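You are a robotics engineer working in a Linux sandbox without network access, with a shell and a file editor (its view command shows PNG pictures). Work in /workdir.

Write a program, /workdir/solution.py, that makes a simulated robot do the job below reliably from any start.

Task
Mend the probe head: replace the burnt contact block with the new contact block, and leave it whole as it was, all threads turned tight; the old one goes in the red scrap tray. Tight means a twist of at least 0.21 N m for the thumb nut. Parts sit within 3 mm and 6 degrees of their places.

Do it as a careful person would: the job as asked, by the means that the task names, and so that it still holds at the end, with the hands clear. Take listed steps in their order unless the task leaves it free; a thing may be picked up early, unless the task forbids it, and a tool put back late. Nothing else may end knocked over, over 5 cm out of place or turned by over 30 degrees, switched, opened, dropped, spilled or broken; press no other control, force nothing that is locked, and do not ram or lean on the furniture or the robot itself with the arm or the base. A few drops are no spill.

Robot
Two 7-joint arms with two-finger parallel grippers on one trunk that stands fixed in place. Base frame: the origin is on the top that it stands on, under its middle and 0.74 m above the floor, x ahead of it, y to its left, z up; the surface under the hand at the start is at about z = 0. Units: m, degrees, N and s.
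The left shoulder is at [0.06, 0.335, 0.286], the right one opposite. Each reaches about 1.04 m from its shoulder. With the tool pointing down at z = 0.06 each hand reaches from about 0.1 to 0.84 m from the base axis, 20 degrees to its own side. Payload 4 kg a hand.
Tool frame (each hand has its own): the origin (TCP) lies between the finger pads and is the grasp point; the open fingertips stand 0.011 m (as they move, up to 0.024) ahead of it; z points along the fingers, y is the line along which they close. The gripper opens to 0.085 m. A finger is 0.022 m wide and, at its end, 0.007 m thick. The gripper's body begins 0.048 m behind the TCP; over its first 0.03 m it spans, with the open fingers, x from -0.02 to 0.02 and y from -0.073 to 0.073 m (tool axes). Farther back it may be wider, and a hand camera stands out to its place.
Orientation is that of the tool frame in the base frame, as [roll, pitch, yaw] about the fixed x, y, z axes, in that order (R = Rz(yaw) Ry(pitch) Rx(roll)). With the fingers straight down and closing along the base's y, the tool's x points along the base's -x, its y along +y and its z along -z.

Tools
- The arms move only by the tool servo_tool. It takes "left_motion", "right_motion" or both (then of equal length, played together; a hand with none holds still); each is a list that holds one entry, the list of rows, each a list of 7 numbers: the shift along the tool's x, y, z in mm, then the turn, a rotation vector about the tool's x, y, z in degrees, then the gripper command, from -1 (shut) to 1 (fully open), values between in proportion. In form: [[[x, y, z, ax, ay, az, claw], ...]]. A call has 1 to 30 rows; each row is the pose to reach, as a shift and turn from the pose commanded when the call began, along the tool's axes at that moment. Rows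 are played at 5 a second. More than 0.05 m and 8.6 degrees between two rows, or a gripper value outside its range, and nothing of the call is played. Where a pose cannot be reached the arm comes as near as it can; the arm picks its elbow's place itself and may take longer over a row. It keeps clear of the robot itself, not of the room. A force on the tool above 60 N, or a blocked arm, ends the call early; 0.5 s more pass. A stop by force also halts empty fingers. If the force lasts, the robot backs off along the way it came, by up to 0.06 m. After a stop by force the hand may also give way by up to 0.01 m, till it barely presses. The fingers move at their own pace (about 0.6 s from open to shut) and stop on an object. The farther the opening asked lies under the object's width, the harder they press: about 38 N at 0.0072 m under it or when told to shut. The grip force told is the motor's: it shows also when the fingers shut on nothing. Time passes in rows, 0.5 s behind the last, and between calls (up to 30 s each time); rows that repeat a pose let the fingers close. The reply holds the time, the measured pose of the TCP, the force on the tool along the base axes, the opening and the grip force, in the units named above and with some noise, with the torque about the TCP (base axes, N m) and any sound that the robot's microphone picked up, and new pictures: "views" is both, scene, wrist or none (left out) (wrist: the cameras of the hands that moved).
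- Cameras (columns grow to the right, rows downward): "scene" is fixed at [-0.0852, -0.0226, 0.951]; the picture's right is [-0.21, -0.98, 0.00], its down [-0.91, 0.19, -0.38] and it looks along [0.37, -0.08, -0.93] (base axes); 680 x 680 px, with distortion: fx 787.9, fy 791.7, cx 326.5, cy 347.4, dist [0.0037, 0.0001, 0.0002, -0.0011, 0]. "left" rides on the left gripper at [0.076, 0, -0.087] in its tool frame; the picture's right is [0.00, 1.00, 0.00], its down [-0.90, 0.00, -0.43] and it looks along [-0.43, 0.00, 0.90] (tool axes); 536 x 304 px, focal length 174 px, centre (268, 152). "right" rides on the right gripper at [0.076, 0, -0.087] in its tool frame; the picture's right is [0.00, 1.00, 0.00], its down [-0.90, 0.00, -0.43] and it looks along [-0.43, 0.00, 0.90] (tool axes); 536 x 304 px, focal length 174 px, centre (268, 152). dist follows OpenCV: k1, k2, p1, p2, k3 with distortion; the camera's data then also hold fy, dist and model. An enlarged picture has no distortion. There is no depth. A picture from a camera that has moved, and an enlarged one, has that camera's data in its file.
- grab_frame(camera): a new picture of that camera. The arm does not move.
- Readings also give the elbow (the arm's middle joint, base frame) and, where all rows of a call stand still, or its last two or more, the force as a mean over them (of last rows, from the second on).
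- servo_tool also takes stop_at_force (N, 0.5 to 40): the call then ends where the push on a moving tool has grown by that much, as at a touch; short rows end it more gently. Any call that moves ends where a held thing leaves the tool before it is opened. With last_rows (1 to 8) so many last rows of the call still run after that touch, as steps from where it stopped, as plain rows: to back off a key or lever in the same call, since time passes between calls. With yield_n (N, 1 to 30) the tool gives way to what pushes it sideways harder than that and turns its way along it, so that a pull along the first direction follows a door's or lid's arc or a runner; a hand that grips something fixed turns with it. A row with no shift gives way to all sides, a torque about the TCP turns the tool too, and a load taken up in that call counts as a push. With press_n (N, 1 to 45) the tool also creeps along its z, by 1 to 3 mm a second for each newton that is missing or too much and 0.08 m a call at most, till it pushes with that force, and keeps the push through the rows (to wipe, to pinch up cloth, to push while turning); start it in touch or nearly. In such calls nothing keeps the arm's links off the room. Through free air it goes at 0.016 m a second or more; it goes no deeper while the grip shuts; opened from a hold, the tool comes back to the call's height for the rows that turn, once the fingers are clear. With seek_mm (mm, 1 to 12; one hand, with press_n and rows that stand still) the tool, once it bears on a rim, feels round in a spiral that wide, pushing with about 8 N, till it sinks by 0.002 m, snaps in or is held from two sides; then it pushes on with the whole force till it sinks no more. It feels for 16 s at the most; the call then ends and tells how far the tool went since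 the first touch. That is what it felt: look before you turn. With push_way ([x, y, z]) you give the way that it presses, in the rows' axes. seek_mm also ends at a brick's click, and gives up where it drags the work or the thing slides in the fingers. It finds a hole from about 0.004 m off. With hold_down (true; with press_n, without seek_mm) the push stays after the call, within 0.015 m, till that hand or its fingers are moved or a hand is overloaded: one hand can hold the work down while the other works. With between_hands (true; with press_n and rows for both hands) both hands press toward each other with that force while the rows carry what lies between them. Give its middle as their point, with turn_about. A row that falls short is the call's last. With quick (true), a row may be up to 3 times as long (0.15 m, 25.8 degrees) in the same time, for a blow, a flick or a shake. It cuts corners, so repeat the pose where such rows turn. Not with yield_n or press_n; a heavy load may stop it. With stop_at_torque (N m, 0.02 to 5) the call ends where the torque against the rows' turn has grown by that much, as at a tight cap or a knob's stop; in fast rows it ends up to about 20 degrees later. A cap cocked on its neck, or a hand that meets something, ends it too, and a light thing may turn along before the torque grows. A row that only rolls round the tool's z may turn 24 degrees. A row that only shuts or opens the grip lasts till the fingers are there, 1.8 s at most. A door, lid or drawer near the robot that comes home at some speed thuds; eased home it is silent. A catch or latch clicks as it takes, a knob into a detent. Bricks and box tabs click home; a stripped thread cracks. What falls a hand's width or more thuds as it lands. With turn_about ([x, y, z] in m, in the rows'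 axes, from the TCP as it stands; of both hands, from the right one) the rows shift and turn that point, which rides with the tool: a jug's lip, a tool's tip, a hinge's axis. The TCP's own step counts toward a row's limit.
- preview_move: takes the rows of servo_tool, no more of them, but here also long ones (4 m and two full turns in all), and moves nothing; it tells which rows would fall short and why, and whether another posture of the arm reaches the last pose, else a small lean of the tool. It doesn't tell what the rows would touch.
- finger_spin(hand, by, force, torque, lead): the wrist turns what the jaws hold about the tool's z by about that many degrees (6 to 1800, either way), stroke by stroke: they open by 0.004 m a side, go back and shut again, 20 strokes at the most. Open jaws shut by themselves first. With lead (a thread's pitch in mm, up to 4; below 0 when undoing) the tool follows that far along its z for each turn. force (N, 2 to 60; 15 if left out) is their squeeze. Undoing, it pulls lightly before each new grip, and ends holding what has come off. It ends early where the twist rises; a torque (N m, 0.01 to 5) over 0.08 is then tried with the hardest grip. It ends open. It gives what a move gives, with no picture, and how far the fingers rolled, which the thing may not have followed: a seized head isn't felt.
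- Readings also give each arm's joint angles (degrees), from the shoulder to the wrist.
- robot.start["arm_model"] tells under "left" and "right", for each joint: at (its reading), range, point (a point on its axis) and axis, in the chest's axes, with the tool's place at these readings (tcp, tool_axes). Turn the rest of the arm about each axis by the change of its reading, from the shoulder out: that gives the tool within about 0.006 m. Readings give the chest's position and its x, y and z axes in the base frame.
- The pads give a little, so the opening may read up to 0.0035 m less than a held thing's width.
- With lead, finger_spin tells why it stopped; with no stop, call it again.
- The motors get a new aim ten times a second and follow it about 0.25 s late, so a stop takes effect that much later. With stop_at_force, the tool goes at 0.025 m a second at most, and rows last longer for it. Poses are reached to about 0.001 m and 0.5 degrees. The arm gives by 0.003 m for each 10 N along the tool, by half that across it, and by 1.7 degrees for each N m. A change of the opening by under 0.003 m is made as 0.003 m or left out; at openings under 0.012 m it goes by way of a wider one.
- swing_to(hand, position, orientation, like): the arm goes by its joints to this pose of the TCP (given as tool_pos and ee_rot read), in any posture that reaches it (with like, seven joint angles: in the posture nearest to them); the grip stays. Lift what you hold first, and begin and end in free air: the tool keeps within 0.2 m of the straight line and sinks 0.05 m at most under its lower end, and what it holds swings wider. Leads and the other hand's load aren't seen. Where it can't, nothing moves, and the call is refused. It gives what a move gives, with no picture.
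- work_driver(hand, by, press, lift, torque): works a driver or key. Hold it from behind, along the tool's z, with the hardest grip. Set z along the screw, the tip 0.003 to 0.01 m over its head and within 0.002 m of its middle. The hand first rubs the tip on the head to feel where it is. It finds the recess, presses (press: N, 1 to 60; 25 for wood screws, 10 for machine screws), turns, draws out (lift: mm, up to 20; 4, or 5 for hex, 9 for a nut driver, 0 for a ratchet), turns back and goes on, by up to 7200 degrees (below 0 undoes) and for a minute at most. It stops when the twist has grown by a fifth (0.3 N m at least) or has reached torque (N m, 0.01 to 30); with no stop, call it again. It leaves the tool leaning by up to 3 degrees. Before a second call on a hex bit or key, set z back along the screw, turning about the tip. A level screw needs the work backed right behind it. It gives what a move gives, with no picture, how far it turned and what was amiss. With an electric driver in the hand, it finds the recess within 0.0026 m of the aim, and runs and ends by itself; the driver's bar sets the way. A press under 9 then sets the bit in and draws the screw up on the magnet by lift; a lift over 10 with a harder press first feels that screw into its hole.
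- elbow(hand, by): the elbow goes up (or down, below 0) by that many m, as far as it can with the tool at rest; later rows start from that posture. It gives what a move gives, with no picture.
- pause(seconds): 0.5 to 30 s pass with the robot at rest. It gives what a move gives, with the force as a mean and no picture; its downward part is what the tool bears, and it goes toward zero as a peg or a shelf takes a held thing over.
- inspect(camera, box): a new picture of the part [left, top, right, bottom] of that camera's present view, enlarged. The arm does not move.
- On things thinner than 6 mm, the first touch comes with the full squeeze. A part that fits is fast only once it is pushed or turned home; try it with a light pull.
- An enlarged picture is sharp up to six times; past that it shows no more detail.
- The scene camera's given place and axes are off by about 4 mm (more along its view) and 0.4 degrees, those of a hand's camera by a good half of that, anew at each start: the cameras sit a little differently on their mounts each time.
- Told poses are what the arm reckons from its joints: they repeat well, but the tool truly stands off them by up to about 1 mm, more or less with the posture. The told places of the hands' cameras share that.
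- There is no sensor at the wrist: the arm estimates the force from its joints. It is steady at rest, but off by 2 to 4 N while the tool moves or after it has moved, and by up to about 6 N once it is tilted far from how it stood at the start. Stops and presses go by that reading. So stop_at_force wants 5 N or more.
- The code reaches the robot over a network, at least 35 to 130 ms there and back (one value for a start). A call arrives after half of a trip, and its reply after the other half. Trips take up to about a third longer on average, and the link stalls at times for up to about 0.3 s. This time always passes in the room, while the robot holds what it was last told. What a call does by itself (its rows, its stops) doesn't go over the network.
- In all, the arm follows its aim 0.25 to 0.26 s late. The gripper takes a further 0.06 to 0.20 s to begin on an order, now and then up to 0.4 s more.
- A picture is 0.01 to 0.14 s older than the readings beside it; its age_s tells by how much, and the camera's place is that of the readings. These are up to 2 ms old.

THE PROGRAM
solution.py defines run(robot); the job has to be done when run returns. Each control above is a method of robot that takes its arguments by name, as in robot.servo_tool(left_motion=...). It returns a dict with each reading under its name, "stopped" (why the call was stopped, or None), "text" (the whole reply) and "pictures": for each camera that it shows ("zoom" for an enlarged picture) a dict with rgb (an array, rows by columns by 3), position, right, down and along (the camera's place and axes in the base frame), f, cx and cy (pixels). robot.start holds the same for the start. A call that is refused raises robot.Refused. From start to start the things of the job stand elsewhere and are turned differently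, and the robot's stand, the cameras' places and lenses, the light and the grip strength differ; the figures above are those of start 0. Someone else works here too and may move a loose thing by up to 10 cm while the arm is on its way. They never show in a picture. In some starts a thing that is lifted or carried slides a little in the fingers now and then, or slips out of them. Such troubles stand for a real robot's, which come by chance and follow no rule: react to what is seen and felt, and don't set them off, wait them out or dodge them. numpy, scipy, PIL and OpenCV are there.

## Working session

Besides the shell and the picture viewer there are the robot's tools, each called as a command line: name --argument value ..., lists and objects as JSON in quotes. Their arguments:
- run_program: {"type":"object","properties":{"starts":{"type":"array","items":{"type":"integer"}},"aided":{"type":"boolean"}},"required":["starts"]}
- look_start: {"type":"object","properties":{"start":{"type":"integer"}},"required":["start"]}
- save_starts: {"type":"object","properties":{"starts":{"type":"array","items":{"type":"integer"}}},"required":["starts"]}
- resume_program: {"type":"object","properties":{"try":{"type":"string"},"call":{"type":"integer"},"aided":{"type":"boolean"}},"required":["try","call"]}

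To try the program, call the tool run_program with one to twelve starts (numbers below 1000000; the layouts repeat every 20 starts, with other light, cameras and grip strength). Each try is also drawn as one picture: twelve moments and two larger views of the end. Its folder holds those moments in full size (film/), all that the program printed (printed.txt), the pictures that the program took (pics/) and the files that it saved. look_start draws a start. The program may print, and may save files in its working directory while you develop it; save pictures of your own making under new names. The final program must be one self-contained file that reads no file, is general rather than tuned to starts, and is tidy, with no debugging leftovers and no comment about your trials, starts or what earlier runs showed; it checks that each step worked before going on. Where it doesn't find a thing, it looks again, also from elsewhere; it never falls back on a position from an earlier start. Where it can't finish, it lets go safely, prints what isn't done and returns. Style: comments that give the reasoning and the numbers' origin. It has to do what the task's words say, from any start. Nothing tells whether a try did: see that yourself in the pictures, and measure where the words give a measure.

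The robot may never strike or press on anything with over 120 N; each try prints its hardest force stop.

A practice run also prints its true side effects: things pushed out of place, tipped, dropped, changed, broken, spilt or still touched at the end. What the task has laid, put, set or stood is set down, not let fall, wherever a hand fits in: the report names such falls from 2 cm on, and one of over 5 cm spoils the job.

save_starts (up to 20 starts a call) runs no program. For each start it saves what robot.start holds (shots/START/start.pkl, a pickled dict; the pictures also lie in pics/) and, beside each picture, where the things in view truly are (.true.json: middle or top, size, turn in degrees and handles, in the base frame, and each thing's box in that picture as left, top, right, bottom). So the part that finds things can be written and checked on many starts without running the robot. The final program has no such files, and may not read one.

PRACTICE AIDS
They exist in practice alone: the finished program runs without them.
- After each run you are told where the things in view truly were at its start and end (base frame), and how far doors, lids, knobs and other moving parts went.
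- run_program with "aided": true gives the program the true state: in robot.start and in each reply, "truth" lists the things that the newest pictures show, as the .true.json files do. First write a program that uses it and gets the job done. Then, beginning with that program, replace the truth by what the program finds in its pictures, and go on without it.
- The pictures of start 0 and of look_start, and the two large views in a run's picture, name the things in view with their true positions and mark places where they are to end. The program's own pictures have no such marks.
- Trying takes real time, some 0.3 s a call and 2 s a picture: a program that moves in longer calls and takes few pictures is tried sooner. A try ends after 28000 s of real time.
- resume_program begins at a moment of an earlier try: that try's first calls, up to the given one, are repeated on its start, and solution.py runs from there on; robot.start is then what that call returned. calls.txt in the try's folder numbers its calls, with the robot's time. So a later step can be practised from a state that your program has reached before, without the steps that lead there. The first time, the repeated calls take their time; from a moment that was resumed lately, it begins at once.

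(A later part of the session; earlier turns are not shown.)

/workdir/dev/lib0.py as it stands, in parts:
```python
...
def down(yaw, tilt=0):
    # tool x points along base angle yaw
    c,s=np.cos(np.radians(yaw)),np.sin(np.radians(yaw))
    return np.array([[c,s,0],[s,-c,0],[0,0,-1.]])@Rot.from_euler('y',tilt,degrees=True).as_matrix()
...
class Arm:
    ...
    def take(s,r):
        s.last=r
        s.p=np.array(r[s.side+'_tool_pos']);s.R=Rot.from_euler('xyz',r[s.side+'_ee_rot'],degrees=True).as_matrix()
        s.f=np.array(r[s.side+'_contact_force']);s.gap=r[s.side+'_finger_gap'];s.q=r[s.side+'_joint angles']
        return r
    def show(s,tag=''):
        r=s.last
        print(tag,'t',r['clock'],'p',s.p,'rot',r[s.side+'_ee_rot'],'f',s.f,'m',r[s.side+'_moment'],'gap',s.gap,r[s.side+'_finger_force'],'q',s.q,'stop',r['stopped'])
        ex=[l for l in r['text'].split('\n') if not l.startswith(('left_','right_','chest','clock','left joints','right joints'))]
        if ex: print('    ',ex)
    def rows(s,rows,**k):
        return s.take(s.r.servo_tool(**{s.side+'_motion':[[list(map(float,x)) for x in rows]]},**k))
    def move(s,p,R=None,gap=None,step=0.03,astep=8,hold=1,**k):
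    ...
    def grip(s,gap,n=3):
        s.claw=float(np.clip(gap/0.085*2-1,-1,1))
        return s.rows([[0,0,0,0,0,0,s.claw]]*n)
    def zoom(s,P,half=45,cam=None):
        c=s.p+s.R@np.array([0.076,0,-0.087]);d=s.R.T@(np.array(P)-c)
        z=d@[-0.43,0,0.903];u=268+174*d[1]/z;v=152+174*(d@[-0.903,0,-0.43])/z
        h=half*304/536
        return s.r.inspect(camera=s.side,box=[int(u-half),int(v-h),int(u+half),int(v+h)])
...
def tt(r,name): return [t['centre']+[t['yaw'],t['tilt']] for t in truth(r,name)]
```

```bash
cd /workdir; cut -c1-260 runs/010_start3/printed.txt | grep -v '^left' | head -40
```

```text
spin t 606.9 p [0.3655 0.1809 0.0741] rot [-179.5, 0.9, -97.1] f [-2.2 -0.6 -0.6] m [0.09, -0.38, -0.08] gap 0.0392 0.1 q [73.0, 52.5, 28.0, 72.8, -25.4, 59.7, -139.1] stop None
     ['fingers rolled: 720.0', 'strokes: 5']
[[0.365, 0.181, 0.054, 60.0, 0], [0.448, 0.122, 0.008, -58.0, 0]]
spin t 666.3 p [0.3654 0.1799 0.0738] rot [-179.4, 0.9, -97.1] f [-0.5  0.5 -0.3] m [-0.05, -0.2, -0.12] gap 0.0392 0.2 q [72.6, 52.2, 27.0, 73.1, -24.6, 59.3, -139.5] stop None
     ['fingers rolled: 720.0', 'strokes: 5']
[[0.365, 0.181, 0.052, 60.0, 0], [0.448, 0.122, 0.008, -58.0, 0]]
spin t 723.5 p [0.3649 0.1805 0.0735] rot [-178.7, 1.1, -97.2] f [ 0. -1.  1.] m [0.06, 0.08, -0.09] gap 0.0392 0.0 q [73.1, 52.0, 27.1, 73.7, -24.1, 58.3, -140.2] stop None
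     ['fingers rolled: 720.0', 'strokes: 5']
[[0.365, 0.181, 0.05, 60.0, 0], [0.448, 0.122, 0.008, -58.0, 0]]
spin t 749.6 p [0.3645 0.1804 0.0728] rot [-179.5, -1.7, 3.5] f [-1.   1.3  0.5] m [-0.05, -0.36, 0.01] gap 0.0392 0.0 q [60.9, 50.3, 2.5, 72.8, -1.0, 55.5, -55.3] stop the twist at the wrist rose to the torque asked for
     ['fingers rolled: 133.0', 'strokes: 3', 'stopped: the twist at the wrist rose to the torque asked for']
[[0.365, 0.181, 0.049, -64.0, 0], [0.448, 0.122, 0.008, -58.0, 0]]
clock: 749.6
right_tool_pos: [0.3645, 0.1804, 0.0728]
right_ee_rot: [-179.5, -1.7, 3.5]
right_contact_force: [-1.0, 1.3, 0.5]
right_mean force: [-1.04, 1.21, 0.49]
right_moment: [-0.05, -0.36, 0.01]
right_finger_gap: 0.0392
right_finger_force: 0.0
right_joint angles: [60.9, 50.3, 2.5, 72.8, -1.0, 55.5, -55.3]
right_elbow: [0.2218, -0.0489, 0.5541]
chest position: [0.0001, 0.0002, 0.286]
chest axes: [[1.0, 0.0, 0.0], [0.0, 1.0, 0.0], [0.0, 0.0, 1.0]]
fingers rolled: 133.0
strokes: 3
stopped: the twist at the wrist rose to the torque asked for
 t 750.9 p [0.3642 0.1803 0.1131] rot [-179.5, -1.7, 3.5] f [-0.7 -0.8  0. ] m [0.04, -0.33, 0.05] gap 0.0432 0.0 q [61.0, 47.3, 2.6, 70.8, -0.9, 60.5, -55.3] stop None
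[5, 0, 0] [[5.8, -0.1, 0.3], [5.7, -0.3, 0.1], [5.6, -0.3, 0.2], [5.6, -0.3, 0.2]]
[0, 5, 0] [[0.3, 4.9, 0.3], [0.3, 4.7, 0.3], [0.3, 4.7, 0.3], [0.3, 4.7, 0.3]]
[-5, -5, 0] [[-5.8, -4.9, -0.4], [-5.7, -4.7, -0.3], [-5.7, -4.7, -0.3], [-5.7, -4.7, -0.3]]
[0.5, 0, 0] [[1.2, 0.5, 0.0], [1.0, 0.5, 0.2], [1.0, 0.5, 0.2], [1.0, 0.5, 0.2]]
[0.5, 0, 0] [[0.0, 0.0, 0.0], [0.0, 0.0, 0.0], [0.0, 0.0, 0.0], [0.0, 0.0, 0.0]]
[0, 0.5, 0] [[0.0, 0.0, 0.0], [0.0, 0.0, 0.0], [0.0, 0.0, 0.0], [0.0, 0.0, 0.0]]
[0, 0.5, 0] [[0.0, 0.0, 0.0], [0.0, 0.0, 0.0], [0.0, 0.0, 0.0], [0.0, 0.0, 0.0]]
[-1, -1, 0] [[-1.2, -0.4, 0.2], [-1.1, -0.4, -0.0], [-1.1, -0.4, -0.0], [-1.0, -0.4, -0.0]]
```

```bash
cd /workdir/dev; grep -n finger_spin ../runs/010_start3/calls.txt | tail -2; cat > e7.py <<'E'
def run(robot):
    a=Arm(robot,'right'); a.claw=0
    n=np.array([0.3651,0.181,0.05]); n2=np.array([0.353,0.085,0.05])
    a.move([n[0],n[1],0.11],down(83))
    P=np.array([0.448,0.122,0.008])
    a.move([P[0],P[1],0.10],down(122+15-60),gap=0.045); a.move([P[0],P[1],0.028],step=0.01)
    a.grip(0); a.show('grip');a.zoom(P,45)
    a.move(a.p+[0,0,0.07]); a.move([n2[0],n2[1],0.10],down(83)); a.move([n2[0],n2[1],0.085],step=0.005); a.zoom(n2+[0,0,0.012],45)
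    a.move([n2[0],n2[1],0.070],step=0.001,stop_at_force=6);a.show('down')
    print(tt(a.zoom(n2,45),'thumb nut'))
    for i in range(3):
        r=a.take(robot.finger_spin(hand='right',by=1080,force=20,lead=1.0,torque=0.06)); a.show('spin')
        r=a.zoom(n2,45); print(tt(r,'thumb nut'),tt(r,'clamp plate'),tt(r,'new contact block'))
        if a.last['stopped']: break
        a.move([n2[0],n2[1],0.071],gap=0.04)
    a.claw=0
    a.move([n2[0],n2[1],0.068],down(100),gap=0.04); a.show()
    a.grip(0)
    for k in range(40):
        a.rows([[0,0,0,0,0,4,-1]]*3)
        r=a.zoom(n2,45); L=a.last
        print(k,L['right_ee_rot'][2],L['right_moment'][2],a.f,a.gap,tt(r,'thumb nut')[1],tt(r,'clamp plate')[0][2:],[l for l in L['text'].split('\n') if not l.startswith(('left','right','chest','clock'))])
E
cat lib0.py e7.py > ../solution.py
```

```text
210:210 723.5 s finger_spin
212:212 749.6 s finger_spin
```

resume_program --try "010_start3" --call 214 --aided true

```text
start 3: the program ran to its end; ended at 936 s after 98 calls; force stops 0; side effects: probe clamp is still touched; probe nut1 is still touched; picture: runs/011_start3/film.png
truly, at the start (base frame, m): new contact block middle [0.224, 0.091, 0.017], turned -147.0 degrees; clamp plate middle [0.359, 0.133, 0.039], turned -97.0 degrees; thumb nut middle [0.365, 0.181, 0.05], turned -97.0 degrees; thumb nut middle [0.353, 0.085, 0.05], turned -97.0 degrees; burnt contact block middle [0.359, 0.133, 0.04], turned -97.0 degrees; red scrap tray top [0.435, -0.176, 0.004], turned -120.0 degrees; leaflet middle [0.588, 0.197, 0.133], turned -88.0 degrees; red scrap tray middle [0.435, -0.176, 0.015], turned -120.0 degrees
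truly, at the end (base frame, m): new contact block middle [0.359, 0.133, 0.041], turned -98.0 degrees; clamp plate middle [0.359, 0.134, 0.04], turned -98.0 degrees; thumb nut middle [0.365, 0.181, 0.049], turned -58.0 degrees; thumb nut middle [0.353, 0.085, 0.052], turned 54.0 degrees; burnt contact block middle [0.435, -0.175, 0.021], turned -30.0 degrees; red scrap tray top [0.435, -0.176, 0.004], turned -120.0 degrees; leaflet middle [0.588, 0.197, 0.133], turned -88.0 degrees; red scrap tray middle [0.435, -0.176, 0.015], turned -120.0 degrees
 0.026 [0.353, 0.085, 0.052, 166.0, 0] [0.04, -97.0, 2] []
12 48.5 0.28 [-0.2  1.1  4.2] 0.026 [0.353, 0.085, 0.052, 162.0, 0] [0.04, -97.0, 2] []
13 44.5 0.1 [-1.2  1.4  2.8] 0.026 [0.353, 0.085, 0.052, 158.0, 0] [0.04, -97.0, 2] []
14 40.3 -0.03 [-1.8  1.   3.3] 0.026 [0.353, 0.085, 0.052, 153.0, 0] [0.04, -97.0, 2] []
15 36.4 0.01 [-0.4  0.9  3.5] 0.026 [0.353, 0.085, 0.052, 150.0, 0] [0.04, -97.0, 2] []
16 32.4 0.07 [-0.2  1.8  2.3] 0.026 [0.353, 0.085, 0.052, 146.0, 0] [0.04, -97.0, 2] []
17 28.4 0.24 [-0.1  0.7  3.6] 0.026 [0.353, 0.085, 0.052, 142.0, 0] [0.04, -97.0, 2] []
18 24.5 0.06 [-0.3  1.1  3. ] 0.026 [0.353, 0.085, 0.052, 138.0, 0] [0.04, -97.0, 2] []
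19 20.6 -0.07 [-0.6  0.2  3. ] 0.026 [0.353, 0.085, 0.052, 134.0, 0] [0.04, -97.0, 2] []
20 16.5 0.1 [-0.5  0.2  4.9] 0.026 [0.353, 0.085, 0.052, 130.0, 0] [0.04, -97.0, 2] []
21 12.2 0.16 [-1.9  1.2  1.6] 0.026 [0.353, 0.085, 0.052, 125.0, 0] [0.04, -97.0, 2] []
22 8.4 0.03 [-1.1  0.1  2.1] 0.026 [0.353, 0.085, 0.052, 122.0, 0] [0.04, -97.0, 2] []
23 4.6 0.04 [-1.  -0.8  3.6] 0.026 [0.353, 0.085, 0.052, 118.0, 0] [0.04, -97.0, 2] []
24 0.5 0.1 [-0.6 -0.2  2.9] 0.026 [0.353, 0.085, 0.052, 114.0, 0] [0.04, -97.0, 2] []
25 -3.5 0.09 [-0.4 -1.1  4. ] 0.026 [0.353, 0.085, 0.052, 110.0, 0] [0.04, -97.0, 2] []
26 -7.6 0.1 [-1.4  1.2  4.2] 0.026 [0.353, 0.085, 0.052, 106.0, 0] [0.04, -97.0, 2] []
27 -11.8 0.01 [-0.8  1.   3.4] 0.026 [0.353, 0.085, 0.052, 101.0, 0] [0.04, -97.0, 2] []
28 -15.6 -0.06 [-0.8  1.2  3.8] 0.026 [0.353, 0.085, 0.052, 98.0, 0] [0.04, -98.0, 2] []
29 -19.4 -0.01 [-0.5  2.7  3.6] 0.026 [0.353, 0.085, 0.052, 94.0, 0] [0.04, -98.0, 2] []
30 -23.8 0.1 [0.2 1.3 3.8] 0.026 [0.353, 0.085, 0.052, 89.0, 0] [0.04, -98.0, 2] []
31 -27.6 0.06 [-0.6  2.4  3.9] 0.026 [0.353, 0.085, 0.052, 86.0, 0] [0.04, -98.0, 2] []
32 -31.7 0.28 [0.6 2.2 4.3] 0.026 [0.353, 0.085, 0.052, 81.0, 0] [0.04, -98.0, 2] []
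33 -35.6 0.17 [0.2 4.2 3.8] 0.026 [0.353, 0.085, 0.052, 78.0, 0] [0.04, -98.0, 2] []
34 -39.7 0.08 [0.6 4.4 2.7] 0.026 [0.353, 0.085, 0.052, 74.0, 0] [0.04, -98.0, 2] []
35 -43.6 0.03 [0.8 2.9 3.3] 0.026 [0.353, 0.085, 0.052, 70.0, 0] [0.04, -98.0, 2] []
36 -47.5 0.13 [-0.2  1.4  3.7] 0.026 [0.353, 0.085, 0.052, 66.0, 0] [0.04, -98.0, 2] []
37 -51.6 0.07 [-0.2  1.8  4.8] 0.026 [0.353, 0.085, 0.052, 62.0, 0] [0.04, -98.0, 2] []
38 -55.7 0.26 [0.  2.5 3.9] 0.026 [0.353, 0.085, 0.052, 58.0, 0] [0.04, -98.0, 2] []
39 -59.6 -0.04 [1.  3.7 1.1] 0.026 [0.353, 0.085, 0.052, 54.0, 0] [0.04, -98.0, 2] []
```

```bash
cd /workdir; cut -c1-220 runs/011_start3/printed.txt | head -60
```

```text
grip t 759.1 p [0.4481 0.1219 0.0281] rot [180.0, 0.0, 77.0] f [-0.8 -1.2  1.1] m [-0.04, -0.35, 0.04] gap 0.028 36.6 q [41.8, 56.3, -15.0, 71.7, 15.4, 54.0, 17.5] stop None
down t 766.8 p [0.3538 0.085  0.0756] rot [179.9, 0.0, 82.7] f [ 1.5 -1.   1. ] m [-0.01, 0.13, -0.01] gap 0.028 36.4 q [44.1, 43.2, -17.3, 91.1, 16.0, 48.1, 15.0] stop stopped in row 13 (right hand): the force on the to
     ["stopped in row 13 (right hand): the force on the tool changed by as much as was asked; the commanded pose now lies on the row's line, as far along as the tool got"]
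[[0.365, 0.181, 0.049, -64.0, 0], [0.353, 0.085, 0.056, -52.0, 0]]
spin t 840.2 p [0.3534 0.0852 0.0739] rot [179.5, 0.5, -147.5] f [-0.5 -1.5 -0.4] m [0.2, -0.2, 0.06] gap 0.042 0.2 q [79.2, 46.7, 41.5, 93.6, -37.3, 53.6, -171.4] stop None
     ['fingers rolled: 950.0', 'strokes: 6']
[[0.365, 0.181, 0.049, -64.0, 0], [0.353, 0.085, 0.053, 78.0, 0]] [[0.358, 0.133, 0.04, -97.0, 2]] [[0.359, 0.133, 0.041, -97.0, 2]]
spin t 879.5 p [0.3537 0.0854 0.0716] rot [-179.6, 0.0, -7.2] f [-0.9  0.   2.3] m [-0.12, -0.27, -0.05] gap 0.042 0.0 q [57.3, 41.8, 4.6, 92.3, -4.5, 45.7, -57.9] stop the twist at the wrist rose to the torque asked for
     ['fingers rolled: 193.0', 'strokes: 4', 'stopped: the twist at the wrist rose to the torque asked for']
[[0.365, 0.181, 0.049, -64.0, 0], [0.353, 0.085, 0.052, -142.0, 0]] [[0.358, 0.133, 0.04, -97.0, 2]] [[0.359, 0.133, 0.041, -97.0, 1]]
 t 883.1 p [0.3534 0.0846 0.0679] rot [179.8, 0.0, 100.1] f [-0.3 -0.4 -0.2] m [-0.17, -0.13, 0.15] gap 0.042 0.0 q [40.3, 45.0, -23.9, 91.5, 22.8, 48.2, 26.9] stop None
0 96.3 -0.03 [ 1.  -1.4  2.9] 0.026 [0.353, 0.085, 0.052, -151.0, 0] [0.04, -97.0, 2] []
1 92.5 -0.03 [ 2.  -0.7  3.1] 0.026 [0.353, 0.085, 0.052, -154.0, 0] [0.04, -97.0, 2] []
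2 88.5 -0.01 [ 2.  -2.1  2.2] 0.026 [0.353, 0.085, 0.052, -158.0, 0] [0.04, -97.0, 2] []
3 84.6 0.0 [ 2.3 -1.9  2.8] 0.026 [0.353, 0.085, 0.052, -162.0, 0] [0.04, -97.0, 2] []
4 80.4 0.18 [0.5 0.1 2.3] 0.026 [0.353, 0.085, 0.052, -166.0, 0] [0.04, -97.0, 2] []
5 76.4 0.08 [-0.6  1.2  4.5] 0.026 [0.353, 0.085, 0.052, -170.0, 0] [0.04, -97.0, 2] []
6 72.4 0.12 [ 0.6 -0.8  5.5] 0.026 [0.353, 0.085, 0.052, -175.0, 0] [0.04, -97.0, 2] []
7 68.3 -0.04 [0.  0.5 6. ] 0.026 [0.353, 0.085, 0.052, -179.0, 0] [0.04, -97.0, 2] []
8 64.5 0.05 [-0.2  1.8  3.4] 0.026 [0.353, 0.085, 0.052, 178.0, 0] [0.04, -97.0, 2] []
9 60.3 -0.03 [-0.1  0.6  4.2] 0.026 [0.353, 0.085, 0.052, 173.0, 0] [0.04, -97.0, 2] []
10 56.4 -0.01 [0.6 0.1 4.7] 0.026 [0.353, 0.085, 0.052, 170.0, 0] [0.04, -97.0, 2] []
11 52.5 0.02 [0.3 0.  3.8] 0.026 [0.353, 0.085, 0.052, 166.0, 0] [0.04, -97.0, 2] []
12 48.5 0.28 [-0.2  1.1  4.2] 0.026 [0.353, 0.085, 0.052, 162.0, 0] [0.04, -97.0, 2] []
13 44.5 0.1 [-1.2  1.4  2.8] 0.026 [0.353, 0.085, 0.052, 158.0, 0] [0.04, -97.0, 2] []
14 40.3 -0.03 [-1.8  1.   3.3] 0.026 [0.353, 0.085, 0.052, 153.0, 0] [0.04, -97.0, 2] []
15 36.4 0.01 [-0.4  0.9  3.5] 0.026 [0.353, 0.085, 0.052, 150.0, 0] [0.04, -97.0, 2] []
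16 32.4 0.07 [-0.2  1.8  2.3] 0.026 [0.353, 0.085, 0.052, 146.0, 0] [0.04, -97.0, 2] []
17 28.4 0.24 [-0.1  0.7  3.6] 0.026 [0.353, 0.085, 0.052, 142.0, 0] [0.04, -97.0, 2] []
18 24.5 0.06 [-0.3  1.1  3. ] 0.026 [0.353, 0.085, 0.052, 138.0, 0] [0.04, -97.0, 2] []
19 20.6 -0.07 [-0.6  0.2  3. ] 0.026 [0.353, 0.085, 0.052, 134.0, 0] [0.04, -97.0, 2] []
20 16.5 0.1 [-0.5  0.2  4.9] 0.026 [0.353, 0.085, 0.052, 130.0, 0] [0.04, -97.0, 2] []
21 12.2 0.16 [-1.9  1.2  1.6] 0.026 [0.353, 0.085, 0.052, 125.0, 0] [0.04, -97.0, 2] []
22 8.4 0.03 [-1.1  0.1  2.1] 0.026 [0.353, 0.085, 0.052, 122.0, 0] [0.04, -97.0, 2] []
23 4.6 0.04 [-1.  -0.8  3.6] 0.026 [0.353, 0.085, 0.052, 118.0, 0] [0.04, -97.0, 2] []
24 0.5 0.1 [-0.6 -0.2  2.9] 0.026 [0.353, 0.085, 0.052, 114.0, 0] [0.04, -97.0, 2] []
25 -3.5 0.09 [-0.4 -1.1  4. ] 0.026 [0.353, 0.085, 0.052, 110.0, 0] [0.04, -97.0, 2] []
26 -7.6 0.1 [-1.4  1.2  4.2] 0.026 [0.353, 0.085, 0.052, 106.0, 0] [0.04, -97.0, 2] []
27 -11.8 0.01 [-0.8  1.   3.4] 0.026 [0.353, 0.085, 0.052, 101.0, 0] [0.04, -97.0, 2] []
28 -15.6 -0.06 [-0.8  1.2  3.8] 0.026 [0.353, 0.085, 0.052, 98.0, 0] [0.04, -98.0, 2] []
29 -19.4 -0.01 [-0.5  2.7  3.6] 0.026 [0.353, 0.085, 0.052, 94.0, 0] [0.04, -98.0, 2] []
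30 -23.8 0.1 [0.2 1.3 3.8] 0.026 [0.353, 0.085, 0.052, 89.0, 0] [0.04, -98.0, 2] []
31 -27.6 0.06 [-0.6  2.4  3.9] 0.026 [0.353, 0.085, 0.052, 86.0, 0] [0.04, -98.0, 2] []
32 -31.7 0.28 [0.6 2.2 4.3] 0.026 [0.353, 0.085, 0.052, 81.0, 0] [0.04, -98.0, 2] []
33 -35.6 0.17 [0.2 4.2 3.8] 0.026 [0.353, 0.085, 0.052, 78.0, 0] [0.04, -98.0, 2] []
34 -39.7 0.08 [0.6 4.4 2.7] 0.026 [0.353, 0.085, 0.052, 74.0, 0] [0.04, -98.0, 2] []
35 -43.6 0.03 [0.8 2.9 3.3] 0.026 [0.353, 0.085, 0.052, 70.0, 0] [0.04, -98.0, 2] []
36 -47.5 0.13 [-0.2  1.4  3.7] 0.026 [0.353, 0.085, 0.052, 66.0, 0] [0.04, -98.0, 2] []
37 -51.6 0.07 [-0.2  1.8  4.8] 0.026 [0.353, 0.085, 0.052, 62.0, 0] [0.04, -98.0, 2] []
38 -55.7 0.26 [0.  2.5 3.9] 0.026 [0.353, 0.085, 0.052, 58.0, 0] [0.04, -98.0, 2] []
39 -59.6 -0.04 [1.  3.7 1.1] 0.026 [0.353, 0.085, 0.052, 54.0, 0] [0.04, -98.0, 2] []
```

```bash
cd /workdir/dev; tail -1 ../runs/011_start3/calls.txt; cat > e8.py <<'E'
def ex(L): return [l for l in L['text'].split('\n') if not l.startswith(('left','right','chest','clock'))]
def run(robot):
    a=Arm(robot,'right'); a.claw=-1
    n=np.array([0.3651,0.181,0.05]); n2=np.array([0.353,0.085,0.05])
    a.grip(0.04)
    def st(N):
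        r=a.zoom(N,45); print('   ',tt(r,'thumb nut'),tt(r,'clamp plate'),tt(r,'new contact block'))
    for N in (n2,n,n2,n):
        a.move([a.p[0],a.p[1],0.10]); a.move([N[0],N[1],0.10],down(83),gap=0.04); a.move([N[0],N[1],0.0695],step=0.01)
        for i in range(3):
            r=a.take(robot.finger_spin(hand='right',by=1080,force=30,lead=1.0,torque=0.3)); a.show('spin'); st(N)
            if a.last['stopped']: break
        a.claw=0
    a.move([n[0],n[1],0.069],down(120),gap=0.04); a.show()
    a.grip(0)
    for k in range(25):
        a.rows([[0,0,0,0,0,3,-1]]*3)
        r=a.zoom(n,45); L=a.last
        print(k,L['right_ee_rot'][2],L['right_moment'][2],a.f,a.gap,[t[2:4] for t in tt(r,'thumb nut')],ex(L))
    a.grip(0.04)
E
cat lib0.py e8.py > ../solution.py
```

```text
312 936.2 s inspect
```

resume_program --try "011_start3" --call 311 --aided true

```text
start 3: the program ran to its end; ended at 1025 s after 74 calls; force stops 0; side effects: none; picture: runs/012_start3/film.png
truly, at the start (base frame, m): new contact block middle [0.224, 0.091, 0.017], turned -147.0 degrees; clamp plate middle [0.359, 0.133, 0.039], turned -97.0 degrees; thumb nut middle [0.365, 0.181, 0.05], turned -97.0 degrees; thumb nut middle [0.353, 0.085, 0.05], turned -97.0 degrees; burnt contact block middle [0.359, 0.133, 0.04], turned -97.0 degrees; red scrap tray top [0.435, -0.176, 0.004], turned -120.0 degrees; leaflet middle [0.588, 0.197, 0.133], turned -88.0 degrees; red scrap tray middle [0.435, -0.176, 0.015], turned -120.0 degrees
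truly, at the end (base frame, m): new contact block middle [0.359, 0.133, 0.041], turned -97.0 degrees; clamp plate middle [0.359, 0.133, 0.04], turned -98.0 degrees; thumb nut middle [0.365, 0.181, 0.049], turned -111.0 degrees; thumb nut middle [0.446, 0.123, 0.008], turned -59.0 degrees; burnt contact block middle [0.435, -0.175, 0.021], turned -30.0 degrees; red scrap tray top [0.435, -0.176, 0.004], turned -120.0 degrees; leaflet middle [0.588, 0.197, 0.133], turned -88.0 degrees; red scrap tray middle [0.435, -0.176, 0.015], turned -120.0 degrees
 -97.0, 2]] [[0.359, 0.133, 0.041, -97.0, 2]]
spin t 987.4 p [0.3657 0.1815 0.0694] rot [179.7, 0.3, 78.4] f [ 0.5  0.2 -0.2] m [-0.03, -0.07, -0.05] gap 0.0416 0.0 q [52.3, 52.8, -14.0, 70.0, 13.5, 58.9, 10.4] stop the twist at the wrist rose to the torque asked for
     ['fingers rolled: 1.0', 'strokes: 2', 'stopped: the twist at the wrist rose to the torque asked for']
    [[0.365, 0.181, 0.049, -75.0, 0], [0.446, 0.123, 0.008, -59.0, 0]] [[0.359, 0.132, 0.04, -97.0, 2]] [[0.359, 0.133, 0.041, -97.0, 2]]
 t 989.5 p [0.3654 0.1807 0.0687] rot [-179.9, 0.0, 119.8] f [-0.5 -0.9  0.8] m [0.09, -0.17, 0.0] gap 0.0416 0.1 q [47.3, 54.4, -24.2, 70.0, 22.5, 60.2, 46.2] stop None
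0 117.1 0.16 [ 0.4 -0.8  0.3] 0.0268 [[0.049, -78.0], [0.008, -59.0]] []
1 114.3 0.18 [ 0.7 -0.6  0.1] 0.0268 [[0.049, -81.0], [0.008, -59.0]] []
2 111.4 0.12 [-0.5 -1.4 -0.6] 0.0268 [[0.049, -84.0], [0.008, -59.0]] []
3 108.3 0.13 [-0.6  1.  -0.4] 0.0272 [[0.049, -86.0], [0.008, -59.0]] []
4 105.3 0.14 [-0.4  0.5  0.2] 0.0272 [[0.049, -89.0], [0.008, -59.0]] []
5 102.2 0.16 [-0.3  0.8 -0.1] 0.0272 [[0.049, -91.0], [0.008, -59.0]] []
6 99.2 0.23 [ 0.7  0.9 -0.5] 0.0272 [[0.049, -94.0], [0.008, -59.0]] []
7 96.5 0.11 [1.2 1.4 0. ] 0.0272 [[0.049, -96.0], [0.008, -59.0]] []
8 93.2 0.17 [-0.9 -0.7  0.4] 0.0272 [[0.049, -98.0], [0.008, -59.0]] []
9 90.3 0.12 [-0.1 -1.5  0.1] 0.0276 [[0.049, -100.0], [0.008, -59.0]] []
10 87.3 0.1 [0.1 1.3 0.4] 0.0276 [[0.049, -102.0], [0.008, -59.0]] []
11 84.2 0.07 [ 2.4 -2.3  0.4] 0.0276 [[0.049, -103.0], [0.008, -59.0]] []
12 81.4 0.06 [ 2.3 -0.1  0. ] 0.0276 [[0.049, -104.0], [0.008, -59.0]] []
13 78.5 0.16 [1.9 0.2 1.2] 0.028 [[0.049, -105.0], [0.008, -59.0]] []
14 75.4 0.24 [ 0.1 -1.2  0.6] 0.028 [[0.049, -106.0], [0.008, -59.0]] []
15 72.3 0.17 [ 0.2 -0.3 -0.3] 0.028 [[0.049, -107.0], [0.008, -59.0]] []
16 69.2 0.19 [0.4 0.2 0. ] 0.028 [[0.049, -107.0], [0.008, -59.0]] []
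17 66.4 0.05 [ 1.7 -0.1  0.3] 0.0276 [[0.049, -107.0], [0.008, -59.0]] []
18 63.1 0.1 [-0.7  1.2  2. ] 0.0276 [[0.049, -107.0], [0.008, -59.0]] []
19 59.9 0.14 [-1.9  0.4  1.5] 0.0272 [[0.049, -107.0], [0.008, -59.0]] []
20 57.1 -0.13 [-2.7 -0.8  0.8] 0.0268 [[0.049, -107.0], [0.008, -59.0]] []
21 53.7 -0.15 [-2.9  0.   0.5] 0.0264 [[0.049, -107.0], [0.008, -59.0]] []
22 51.2 0.4 [-2.1  1.4  1.6] 0.026 [[0.049, -107.0], [0.008, -59.0]] []
23 48.3 0.36 [-1.1  0.5  1. ] 0.026 [[0.049, -109.0], [0.008, -59.0]] []
24 45.4 0.33 [-0.8  0.3  0.5] 0.026 [[0.049, -111.0], [0.008, -59.0]] []
```

```bash
cd /workdir; cut -c1-200 runs/012_start3/printed.txt | head -28
```

```text
spin t 912.9 p [0.353  0.0847 0.0716] rot [-179.3, -0.1, 14.3] f [-2.4  0.5  0.2] m [-0.14, -0.51, -0.05] gap 0.012 0.0 q [54.1, 41.6, -0.3, 92.5, -0.4, 45.3, -39.8] stop it turns too hard, or the str
     ['fingers rolled: 597.0', 'strokes: 8', 'stopped: it turns too hard, or the strokes slip, at about 0.28 N m']
    [[0.365, 0.181, 0.049, -36.0, 0], [0.446, 0.123, 0.008, -59.0, 0]] [[0.36, 0.132, 0.04, -97.0, 2]] [[0.359, 0.133, 0.041, -97.0, 0]]
spin t 932.9 p [0.3658 0.181  0.0706] rot [-179.8, -0.2, 97.1] f [-1.4  0.4  0.6] m [-0.27, -0.18, 0.08] gap 0.04 0.0 q [49.1, 53.5, -20.2, 70.1, 18.5, 59.5, 26.1] stop the twist at the wrist rose to 
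     ['fingers rolled: 41.0', 'strokes: 2', 'stopped: the twist at the wrist rose to the torque asked for']
    [[0.365, 0.181, 0.049, -61.0, 0], [0.446, 0.123, 0.008, -59.0, 0]] [[0.359, 0.132, 0.04, -97.0, 2]] [[0.359, 0.133, 0.041, -97.0, 1]]
spin t 969.1 p [0.3546 0.0851 0.0705] rot [179.8, 0.0, -34.7] f [-0.4  1.2  1. ] m [-0.23, -0.12, 0.06] gap 0.012 0.0 q [63.0, 42.5, 13.8, 91.9, -12.6, 47.4, -78.8] stop it turns too hard, or the stro
     ['fingers rolled: 279.0', 'strokes: 4', 'stopped: it turns too hard, or the strokes slip, at about 0.24 N m']
    [[0.365, 0.181, 0.049, -60.0, 0], [0.446, 0.123, 0.008, -59.0, 0]] [[0.359, 0.132, 0.04, -97.0, 2]] [[0.359, 0.133, 0.041, -97.0, 2]]
spin t 987.4 p [0.3657 0.1815 0.0694] rot [179.7, 0.3, 78.4] f [ 0.5  0.2 -0.2] m [-0.03, -0.07, -0.05] gap 0.0416 0.0 q [52.3, 52.8, -14.0, 70.0, 13.5, 58.9, 10.4] stop the twist at the wrist rose to
     ['fingers rolled: 1.0', 'strokes: 2', 'stopped: the twist at the wrist rose to the torque asked for']
    [[0.365, 0.181, 0.049, -75.0, 0], [0.446, 0.123, 0.008, -59.0, 0]] [[0.359, 0.132, 0.04, -97.0, 2]] [[0.359, 0.133, 0.041, -97.0, 2]]
 t 989.5 p [0.3654 0.1807 0.0687] rot [-179.9, 0.0, 119.8] f [-0.5 -0.9  0.8] m [0.09, -0.17, 0.0] gap 0.0416 0.1 q [47.3, 54.4, -24.2, 70.0, 22.5, 60.2, 46.2] stop None
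0 117.1 0.16 [ 0.4 -0.8  0.3] 0.0268 [[0.049, -78.0], [0.008, -59.0]] []
1 114.3 0.18 [ 0.7 -0.6  0.1] 0.0268 [[0.049, -81.0], [0.008, -59.0]] []
2 111.4 0.12 [-0.5 -1.4 -0.6] 0.0268 [[0.049, -84.0], [0.008, -59.0]] []
3 108.3 0.13 [-0.6  1.  -0.4] 0.0272 [[0.049, -86.0], [0.008, -59.0]] []
4 105.3 0.14 [-0.4  0.5  0.2] 0.0272 [[0.049, -89.0], [0.008, -59.0]] []
5 102.2 0.16 [-0.3  0.8 -0.1] 0.0272 [[0.049, -91.0], [0.008, -59.0]] []
6 99.2 0.23 [ 0.7  0.9 -0.5] 0.0272 [[0.049, -94.0], [0.008, -59.0]] []
7 96.5 0.11 [1.2 1.4 0. ] 0.0272 [[0.049, -96.0], [0.008, -59.0]] []
8 93.2 0.17 [-0.9 -0.7  0.4] 0.0272 [[0.049, -98.0], [0.008, -59.0]] []
9 90.3 0.12 [-0.1 -1.5  0.1] 0.0276 [[0.049, -100.0], [0.008, -59.0]] []
10 87.3 0.1 [0.1 1.3 0.4] 0.0276 [[0.049, -102.0], [0.008, -59.0]] []
11 84.2 0.07 [ 2.4 -2.3  0.4] 0.0276 [[0.049, -103.0], [0.008, -59.0]] []
12 81.4 0.06 [ 2.3 -0.1  0. ] 0.0276 [[0.049, -104.0], [0.008, -59.0]] []
13 78.5 0.16 [1.9 0.2 1.2] 0.028 [[0.049, -105.0], [0.008, -59.0]] []
14 75.4 0.24 [ 0.1 -1.2  0.6] 0.028 [[0.049, -106.0], [0.008, -59.0]] []
```

View /workdir/runs/012_start3/film.png

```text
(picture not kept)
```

```bash
cd /workdir; paste <(sed -n 210,236p runs/011_start3/calls.txt) <(sed -n 210,236p runs/012_start3/calls.txt)
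```

```text
210 723.5 s finger_spin	210 723.5 s finger_spin
211 723.6 s inspect	211 723.6 s inspect
212 749.6 s finger_spin	212 749.6 s finger_spin
213 749.7 s inspect	213 749.7 s inspect
214 750.9 s servo_tool	214 750.9 s servo_tool
215 753.7 s servo_tool	215 753.7 s servo_tool
216 755.3 s servo_tool	216 755.3 s servo_tool
217 757.7 s servo_tool	217 757.7 s servo_tool
218 759.1 s servo_tool	218 759.1 s servo_tool
219 759.2 s inspect	219 759.2 s inspect
220 760.6 s servo_tool	220 760.4 s servo_tool
221 762.2 s servo_tool	221 762.0 s servo_tool
222 763.6 s servo_tool	222 763.3 s servo_tool
223 763.7 s inspect	223 763.4 s inspect
224 766.8 s servo_tool	224 767.0 s servo_tool
225 766.9 s inspect	225 767.0 s inspect
226 840.2 s finger_spin	226 769.1 s finger_spin
227 840.3 s inspect	227 769.2 s inspect
228 841.3 s servo_tool	228 770.2 s servo_tool
229 879.5 s finger_spin	229 781.0 s finger_spin
230 879.5 s inspect	230 781.0 s inspect
231 883.1 s servo_tool	231 784.6 s servo_tool
232 884.7 s servo_tool	232 786.2 s servo_tool
233 885.9 s servo_tool	233 787.4 s servo_tool
234 886.0 s inspect	234 787.5 s inspect
235 887.2 s servo_tool	235 788.7 s servo_tool
236 887.3 s inspect	236 788.8 s inspect
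```

```bash
cd /workdir/dev; cat > e9.py <<'E'
def ex(L): return [l for l in L['text'].split('\n') if not l.startswith(('left','right','chest','clock'))]
def run(robot):
    a=Arm(robot,'right'); a.claw=0
    n=np.array([0.3651,0.181,0.05]); n2=np.array([0.353,0.085,0.05])
    def st(N):
        r=a.zoom(N,45); print('   ',tt(r,'thumb nut'),tt(r,'clamp plate'),tt(r,'new contact block'))
    a.move([n[0],n[1],0.11],down(83))
    a.move([n[0],n[1],0.070],gap=0.04,step=0.01)
    a.take(robot.finger_spin(hand='right',by=-540,force=40,lead=-1.0)); a.show('spin'); st(n); a.claw=0
    a.move([n[0],n[1],0.11],down(83))
    P=np.array([0.448,0.122,0.008])
    for k in range(4):
        a.move([P[0],P[1],0.10],down(122+15-60),gap=0.045); 
        t=min(tt(a.zoom(P,60),'thumb nut'),key=lambda t:t[2]); print(t); P=np.array(t[:3])
        a.move([P[0],P[1],0.028],step=0.01)
        a.grip(0); a.show('grip')
        a.move(a.p+[0,0,0.07]); a.show('lift')
        if a.gap<0.02 or a.last['stopped']: continue
        a.move([n2[0],n2[1],0.10],down(83)); a.move([n2[0],n2[1],0.085],step=0.005); a.show()
        if a.gap>0.02: break
    a.move([n2[0],n2[1],0.070],step=0.001,stop_at_force=6);a.show('down')
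    st(n2)
    for i in range(2):
        r=a.take(robot.finger_spin(hand='right',by=900,force=20,lead=1.0,torque=0.3)); a.show('spin'); st(n2)
        a.move([n2[0],n2[1],0.071],gap=0.04)
    for N in (n,n2,n,n2):
        a.move([a.p[0],a.p[1],0.10],gap=0.04); a.move([N[0],N[1],0.10],down(83),gap=0.04); a.move([N[0],N[1],0.0695],step=0.01)
        r=a.take(robot.finger_spin(hand='right',by=360,force=30,lead=1.0,torque=0.3)); a.show('spin'); st(N)
        a.claw=0
    a.move([a.p[0],a.p[1],0.10],gap=0.04)
E
cat lib0.py e9.py > ../solution.py
```

```text
(no output)
```

resume_program --try "010_start3" --call 214 --aided true

```text
start 3: the program ran to its end; ended at 1052 s after 41 calls; force stops 0; side effects: none; picture: runs/013_start3/film.png
truly, at the start (base frame, m): new contact block middle [0.224, 0.091, 0.017], turned -147.0 degrees; clamp plate middle [0.359, 0.133, 0.039], turned -97.0 degrees; thumb nut middle [0.365, 0.181, 0.05], turned -97.0 degrees; thumb nut middle [0.353, 0.085, 0.05], turned -97.0 degrees; burnt contact block middle [0.359, 0.133, 0.04], turned -97.0 degrees; red scrap tray top [0.435, -0.176, 0.004], turned -120.0 degrees; leaflet middle [0.588, 0.197, 0.133], turned -88.0 degrees; red scrap tray middle [0.435, -0.176, 0.015], turned -120.0 degrees
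truly, at the end (base frame, m): new contact block middle [0.359, 0.133, 0.04], turned -97.0 degrees; clamp plate middle [0.358, 0.133, 0.039], turned -97.0 degrees; thumb nut middle [0.365, 0.181, 0.05], turned 105.0 degrees; thumb nut middle [0.353, 0.085, 0.05], turned 68.0 degrees; burnt contact block middle [0.435, -0.175, 0.021], turned -30.0 degrees; red scrap tray top [0.435, -0.176, 0.004], turned -120.0 degrees; leaflet middle [0.588, 0.197, 0.133], turned -88.0 degrees; red scrap tray middle [0.435, -0.176, 0.015], turned -120.0 degrees
ommanded pose now lies on the row's line, as far along as the tool got"]
    [[0.365, 0.181, 0.051, 104.0, 0], [0.353, 0.085, 0.056, -53.0, 0]] [[0.358, 0.132, 0.039, -97.0, 0]] [[0.359, 0.133, 0.041, -97.0, 0]]
spin t 899.1 p [0.354  0.0856 0.0743] rot [179.7, -0.4, -97.6] f [ 0.6  0.3 -1.7] m [-0.08, 0.04, 0.16] gap 0.042 0.0 q [72.7, 44.5, 30.1, 91.7, -26.8, 51.6, -130.2] stop None
     ['fingers rolled: 900.0', 'strokes: 6']
    [[0.365, 0.181, 0.051, 104.0, 0], [0.353, 0.085, 0.053, 126.0, 0]] [[0.358, 0.132, 0.039, -97.0, 0]] [[0.359, 0.133, 0.041, -97.0, 0]]
spin t 959.7 p [0.354  0.0853 0.0705] rot [179.5, -0.4, -147.8] f [-0.9 -0.6 -0.6] m [-0.08, -0.16, -0.03] gap 0.042 0.0 q [78.5, 47.5, 41.2, 92.7, -37.3, 54.6, -171.8] stop None
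     ['fingers rolled: 770.0', 'strokes: 5']
    [[0.365, 0.181, 0.051, 104.0, 0], [0.353, 0.085, 0.051, 76.0, 0]] [[0.358, 0.133, 0.039, -97.0, 0]] [[0.359, 0.134, 0.041, -97.0, 0]]
spin t 967.2 p [0.3552 0.1048 0.0996] rot [179.8, -0.4, -173.0] f [-0.9 -0.3 -0.5] m [0.0, -0.24, -0.11] gap 0.0 24.6 q [91.5, 87.4, 111.5, 88.1, -88.1, 112.0, -175.5] stop the jaws are shut, and hold nothing
     ['fingers rolled: 0.0', 'strokes: 0', 'stopped: the jaws are shut, and hold nothing']
    [[0.365, 0.181, 0.051, 104.0, 0], [0.353, 0.085, 0.051, 76.0, 0]] [[0.358, 0.133, 0.039, -97.0, 0]] [[0.359, 0.134, 0.041, -97.0, 0]]
spin t 1013.6 p [0.3543 0.0854 0.0687] rot [-179.9, 0.9, 6.8] f [-1.2 -1.8  0.9] m [-0.04, -0.1, -0.2] gap 0.0388 0.0 q [65.6, 43.3, 18.9, 91.8, -18.2, 48.5, -32.4] stop None
     ['fingers rolled: 360.0', 'strokes: 4']
    [[0.365, 0.181, 0.051, 104.0, 0], [0.353, 0.085, 0.05, 75.0, 0]] [[0.358, 0.133, 0.039, -97.0, 0]] [[0.359, 0.134, 0.041, -97.0, 0]]
spin t 1042.1 p [0.3656 0.1802 0.0695] rot [-179.7, 0.2, -97.1] f [-0.4 -0.2  1.3] m [0.08, -0.25, 0.15] gap 0.0392 0.1 q [76.8, 54.9, 36.4, 72.3, -32.9, 62.7, -134.5] stop None
     ['fingers rolled: 360.0', 'strokes: 3']
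    [[0.365, 0.181, 0.05, 105.0, 0], [0.353, 0.085, 0.05, 75.0, 0]] [[0.358, 0.133, 0.039, -97.0, 0]] [[0.359, 0.133, 0.04, -97.0, 0]]
spin t 1050.4 p [0.3494 0.0962 0.0825] rot [179.0, 0.1, -164.3] f [-1.9  2.4  5.4] m [-0.09, -0.45, -0.18] gap 0.0 28.5 q [94.6, 80.5, 99.6, 92.4, -81.0, 99.2, -165.2] stop the grip shut on nothing
     ['fingers rolled: 0.0', 'strokes: 0', 'stopped: the grip shut on nothing']
    [[0.365, 0.181, 0.05, 105.0, 0], [0.353, 0.085, 0.05, 68.0, 0]] [[0.358, 0.133, 0.039, -97.0, 0]] [[0.359, 0.133, 0.04, -97.0, 0]]
```

```bash
cd /workdir; sed 's/ q \[[^]]*\]//' runs/013_start3/printed.txt | cut -c1-170 | head -40; tail -1 runs/013_start3/calls.txt
```

```text
spin t 822.2 p [0.3661 0.1812 0.0725] rot [-179.4, 0.0, 81.5] f [ 0.7  0.2 -0.1] m [0.0, -0.13, 0.02] gap 0.0412 0.0 stop None
     ['fingers rolled: -540.0', 'strokes: 6']
    [[0.365, 0.181, 0.051, 104.0, 0], [0.448, 0.122, 0.008, -58.0, 0]] [[0.358, 0.132, 0.039, -97.0, 0]] [[0.359, 0.133, 0.041, -97.0, 0]]
[0.448, 0.122, 0.008, -58.0, 0]
grip t 829.0 p [0.4484 0.1219 0.028 ] rot [179.9, -0.1, 77.3] f [ 0.3 -0.7 -0.5] m [0.05, -0.23, 0.1] gap 0.028 36.3 stop None
lift t 830.4 p [0.4477 0.1222 0.099 ] rot [180.0, -0.1, 77.3] f [-0.1  0.6 -0.5] m [-0.04, -0.11, -0.06] gap 0.028 36.3 stop None
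 t 833.4 p [0.3529 0.085  0.0846] rot [179.8, 0.1, 82.7] f [ 0.4 -0.8  0.7] m [0.19, -0.07, 0.05] gap 0.028 36.5 stop None
down t 837.1 p [0.3538 0.085  0.0757] rot [179.8, 0.0, 82.7] f [ 1.4 -0.4 -0.4] m [-0.09, -0.11, 0.1] gap 0.028 36.3 stop stopped in row 16 (right hand): the force on the
     ["stopped in row 16 (right hand): the force on the tool changed by as much as was asked; the commanded pose now lies on the row's line, as far along as the tool got"
    [[0.365, 0.181, 0.051, 104.0, 0], [0.353, 0.085, 0.056, -53.0, 0]] [[0.358, 0.132, 0.039, -97.0, 0]] [[0.359, 0.133, 0.041, -97.0, 0]]
spin t 899.1 p [0.354  0.0856 0.0743] rot [179.7, -0.4, -97.6] f [ 0.6  0.3 -1.7] m [-0.08, 0.04, 0.16] gap 0.042 0.0 stop None
     ['fingers rolled: 900.0', 'strokes: 6']
    [[0.365, 0.181, 0.051, 104.0, 0], [0.353, 0.085, 0.053, 126.0, 0]] [[0.358, 0.132, 0.039, -97.0, 0]] [[0.359, 0.133, 0.041, -97.0, 0]]
spin t 959.7 p [0.354  0.0853 0.0705] rot [179.5, -0.4, -147.8] f [-0.9 -0.6 -0.6] m [-0.08, -0.16, -0.03] gap 0.042 0.0 stop None
     ['fingers rolled: 770.0', 'strokes: 5']
    [[0.365, 0.181, 0.051, 104.0, 0], [0.353, 0.085, 0.051, 76.0, 0]] [[0.358, 0.133, 0.039, -97.0, 0]] [[0.359, 0.134, 0.041, -97.0, 0]]
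spin t 967.2 p [0.3552 0.1048 0.0996] rot [179.8, -0.4, -173.0] f [-0.9 -0.3 -0.5] m [0.0, -0.24, -0.11] gap 0.0 24.6 stop the jaws are shut, and hold nothing
     ['fingers rolled: 0.0', 'strokes: 0', 'stopped: the jaws are shut, and hold nothing']
    [[0.365, 0.181, 0.051, 104.0, 0], [0.353, 0.085, 0.051, 76.0, 0]] [[0.358, 0.133, 0.039, -97.0, 0]] [[0.359, 0.134, 0.041, -97.0, 0]]
spin t 1013.6 p [0.3543 0.0854 0.0687] rot [-179.9, 0.9, 6.8] f [-1.2 -1.8  0.9] m [-0.04, -0.1, -0.2] gap 0.0388 0.0 stop None
     ['fingers rolled: 360.0', 'strokes: 4']
    [[0.365, 0.181, 0.051, 104.0, 0], [0.353, 0.085, 0.05, 75.0, 0]] [[0.358, 0.133, 0.039, -97.0, 0]] [[0.359, 0.134, 0.041, -97.0, 0]]
spin t 1042.1 p [0.3656 0.1802 0.0695] rot [-179.7, 0.2, -97.1] f [-0.4 -0.2  1.3] m [0.08, -0.25, 0.15] gap 0.0392 0.1 stop None
     ['fingers rolled: 360.0', 'strokes: 3']
    [[0.365, 0.181, 0.05, 105.0, 0], [0.353, 0.085, 0.05, 75.0, 0]] [[0.358, 0.133, 0.039, -97.0, 0]] [[0.359, 0.133, 0.04, -97.0, 0]]
spin t 1050.4 p [0.3494 0.0962 0.0825] rot [179.0, 0.1, -164.3] f [-1.9  2.4  5.4] m [-0.09, -0.45, -0.18] gap 0.0 28.5 stop the grip shut on nothing
     ['fingers rolled: 0.0', 'strokes: 0', 'stopped: the grip shut on nothing']
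    [[0.365, 0.181, 0.05, 105.0, 0], [0.353, 0.085, 0.05, 68.0, 0]] [[0.358, 0.133, 0.039, -97.0, 0]] [[0.359, 0.133, 0.04, -97.0, 0]]
255 1051.5 s servo_tool
```

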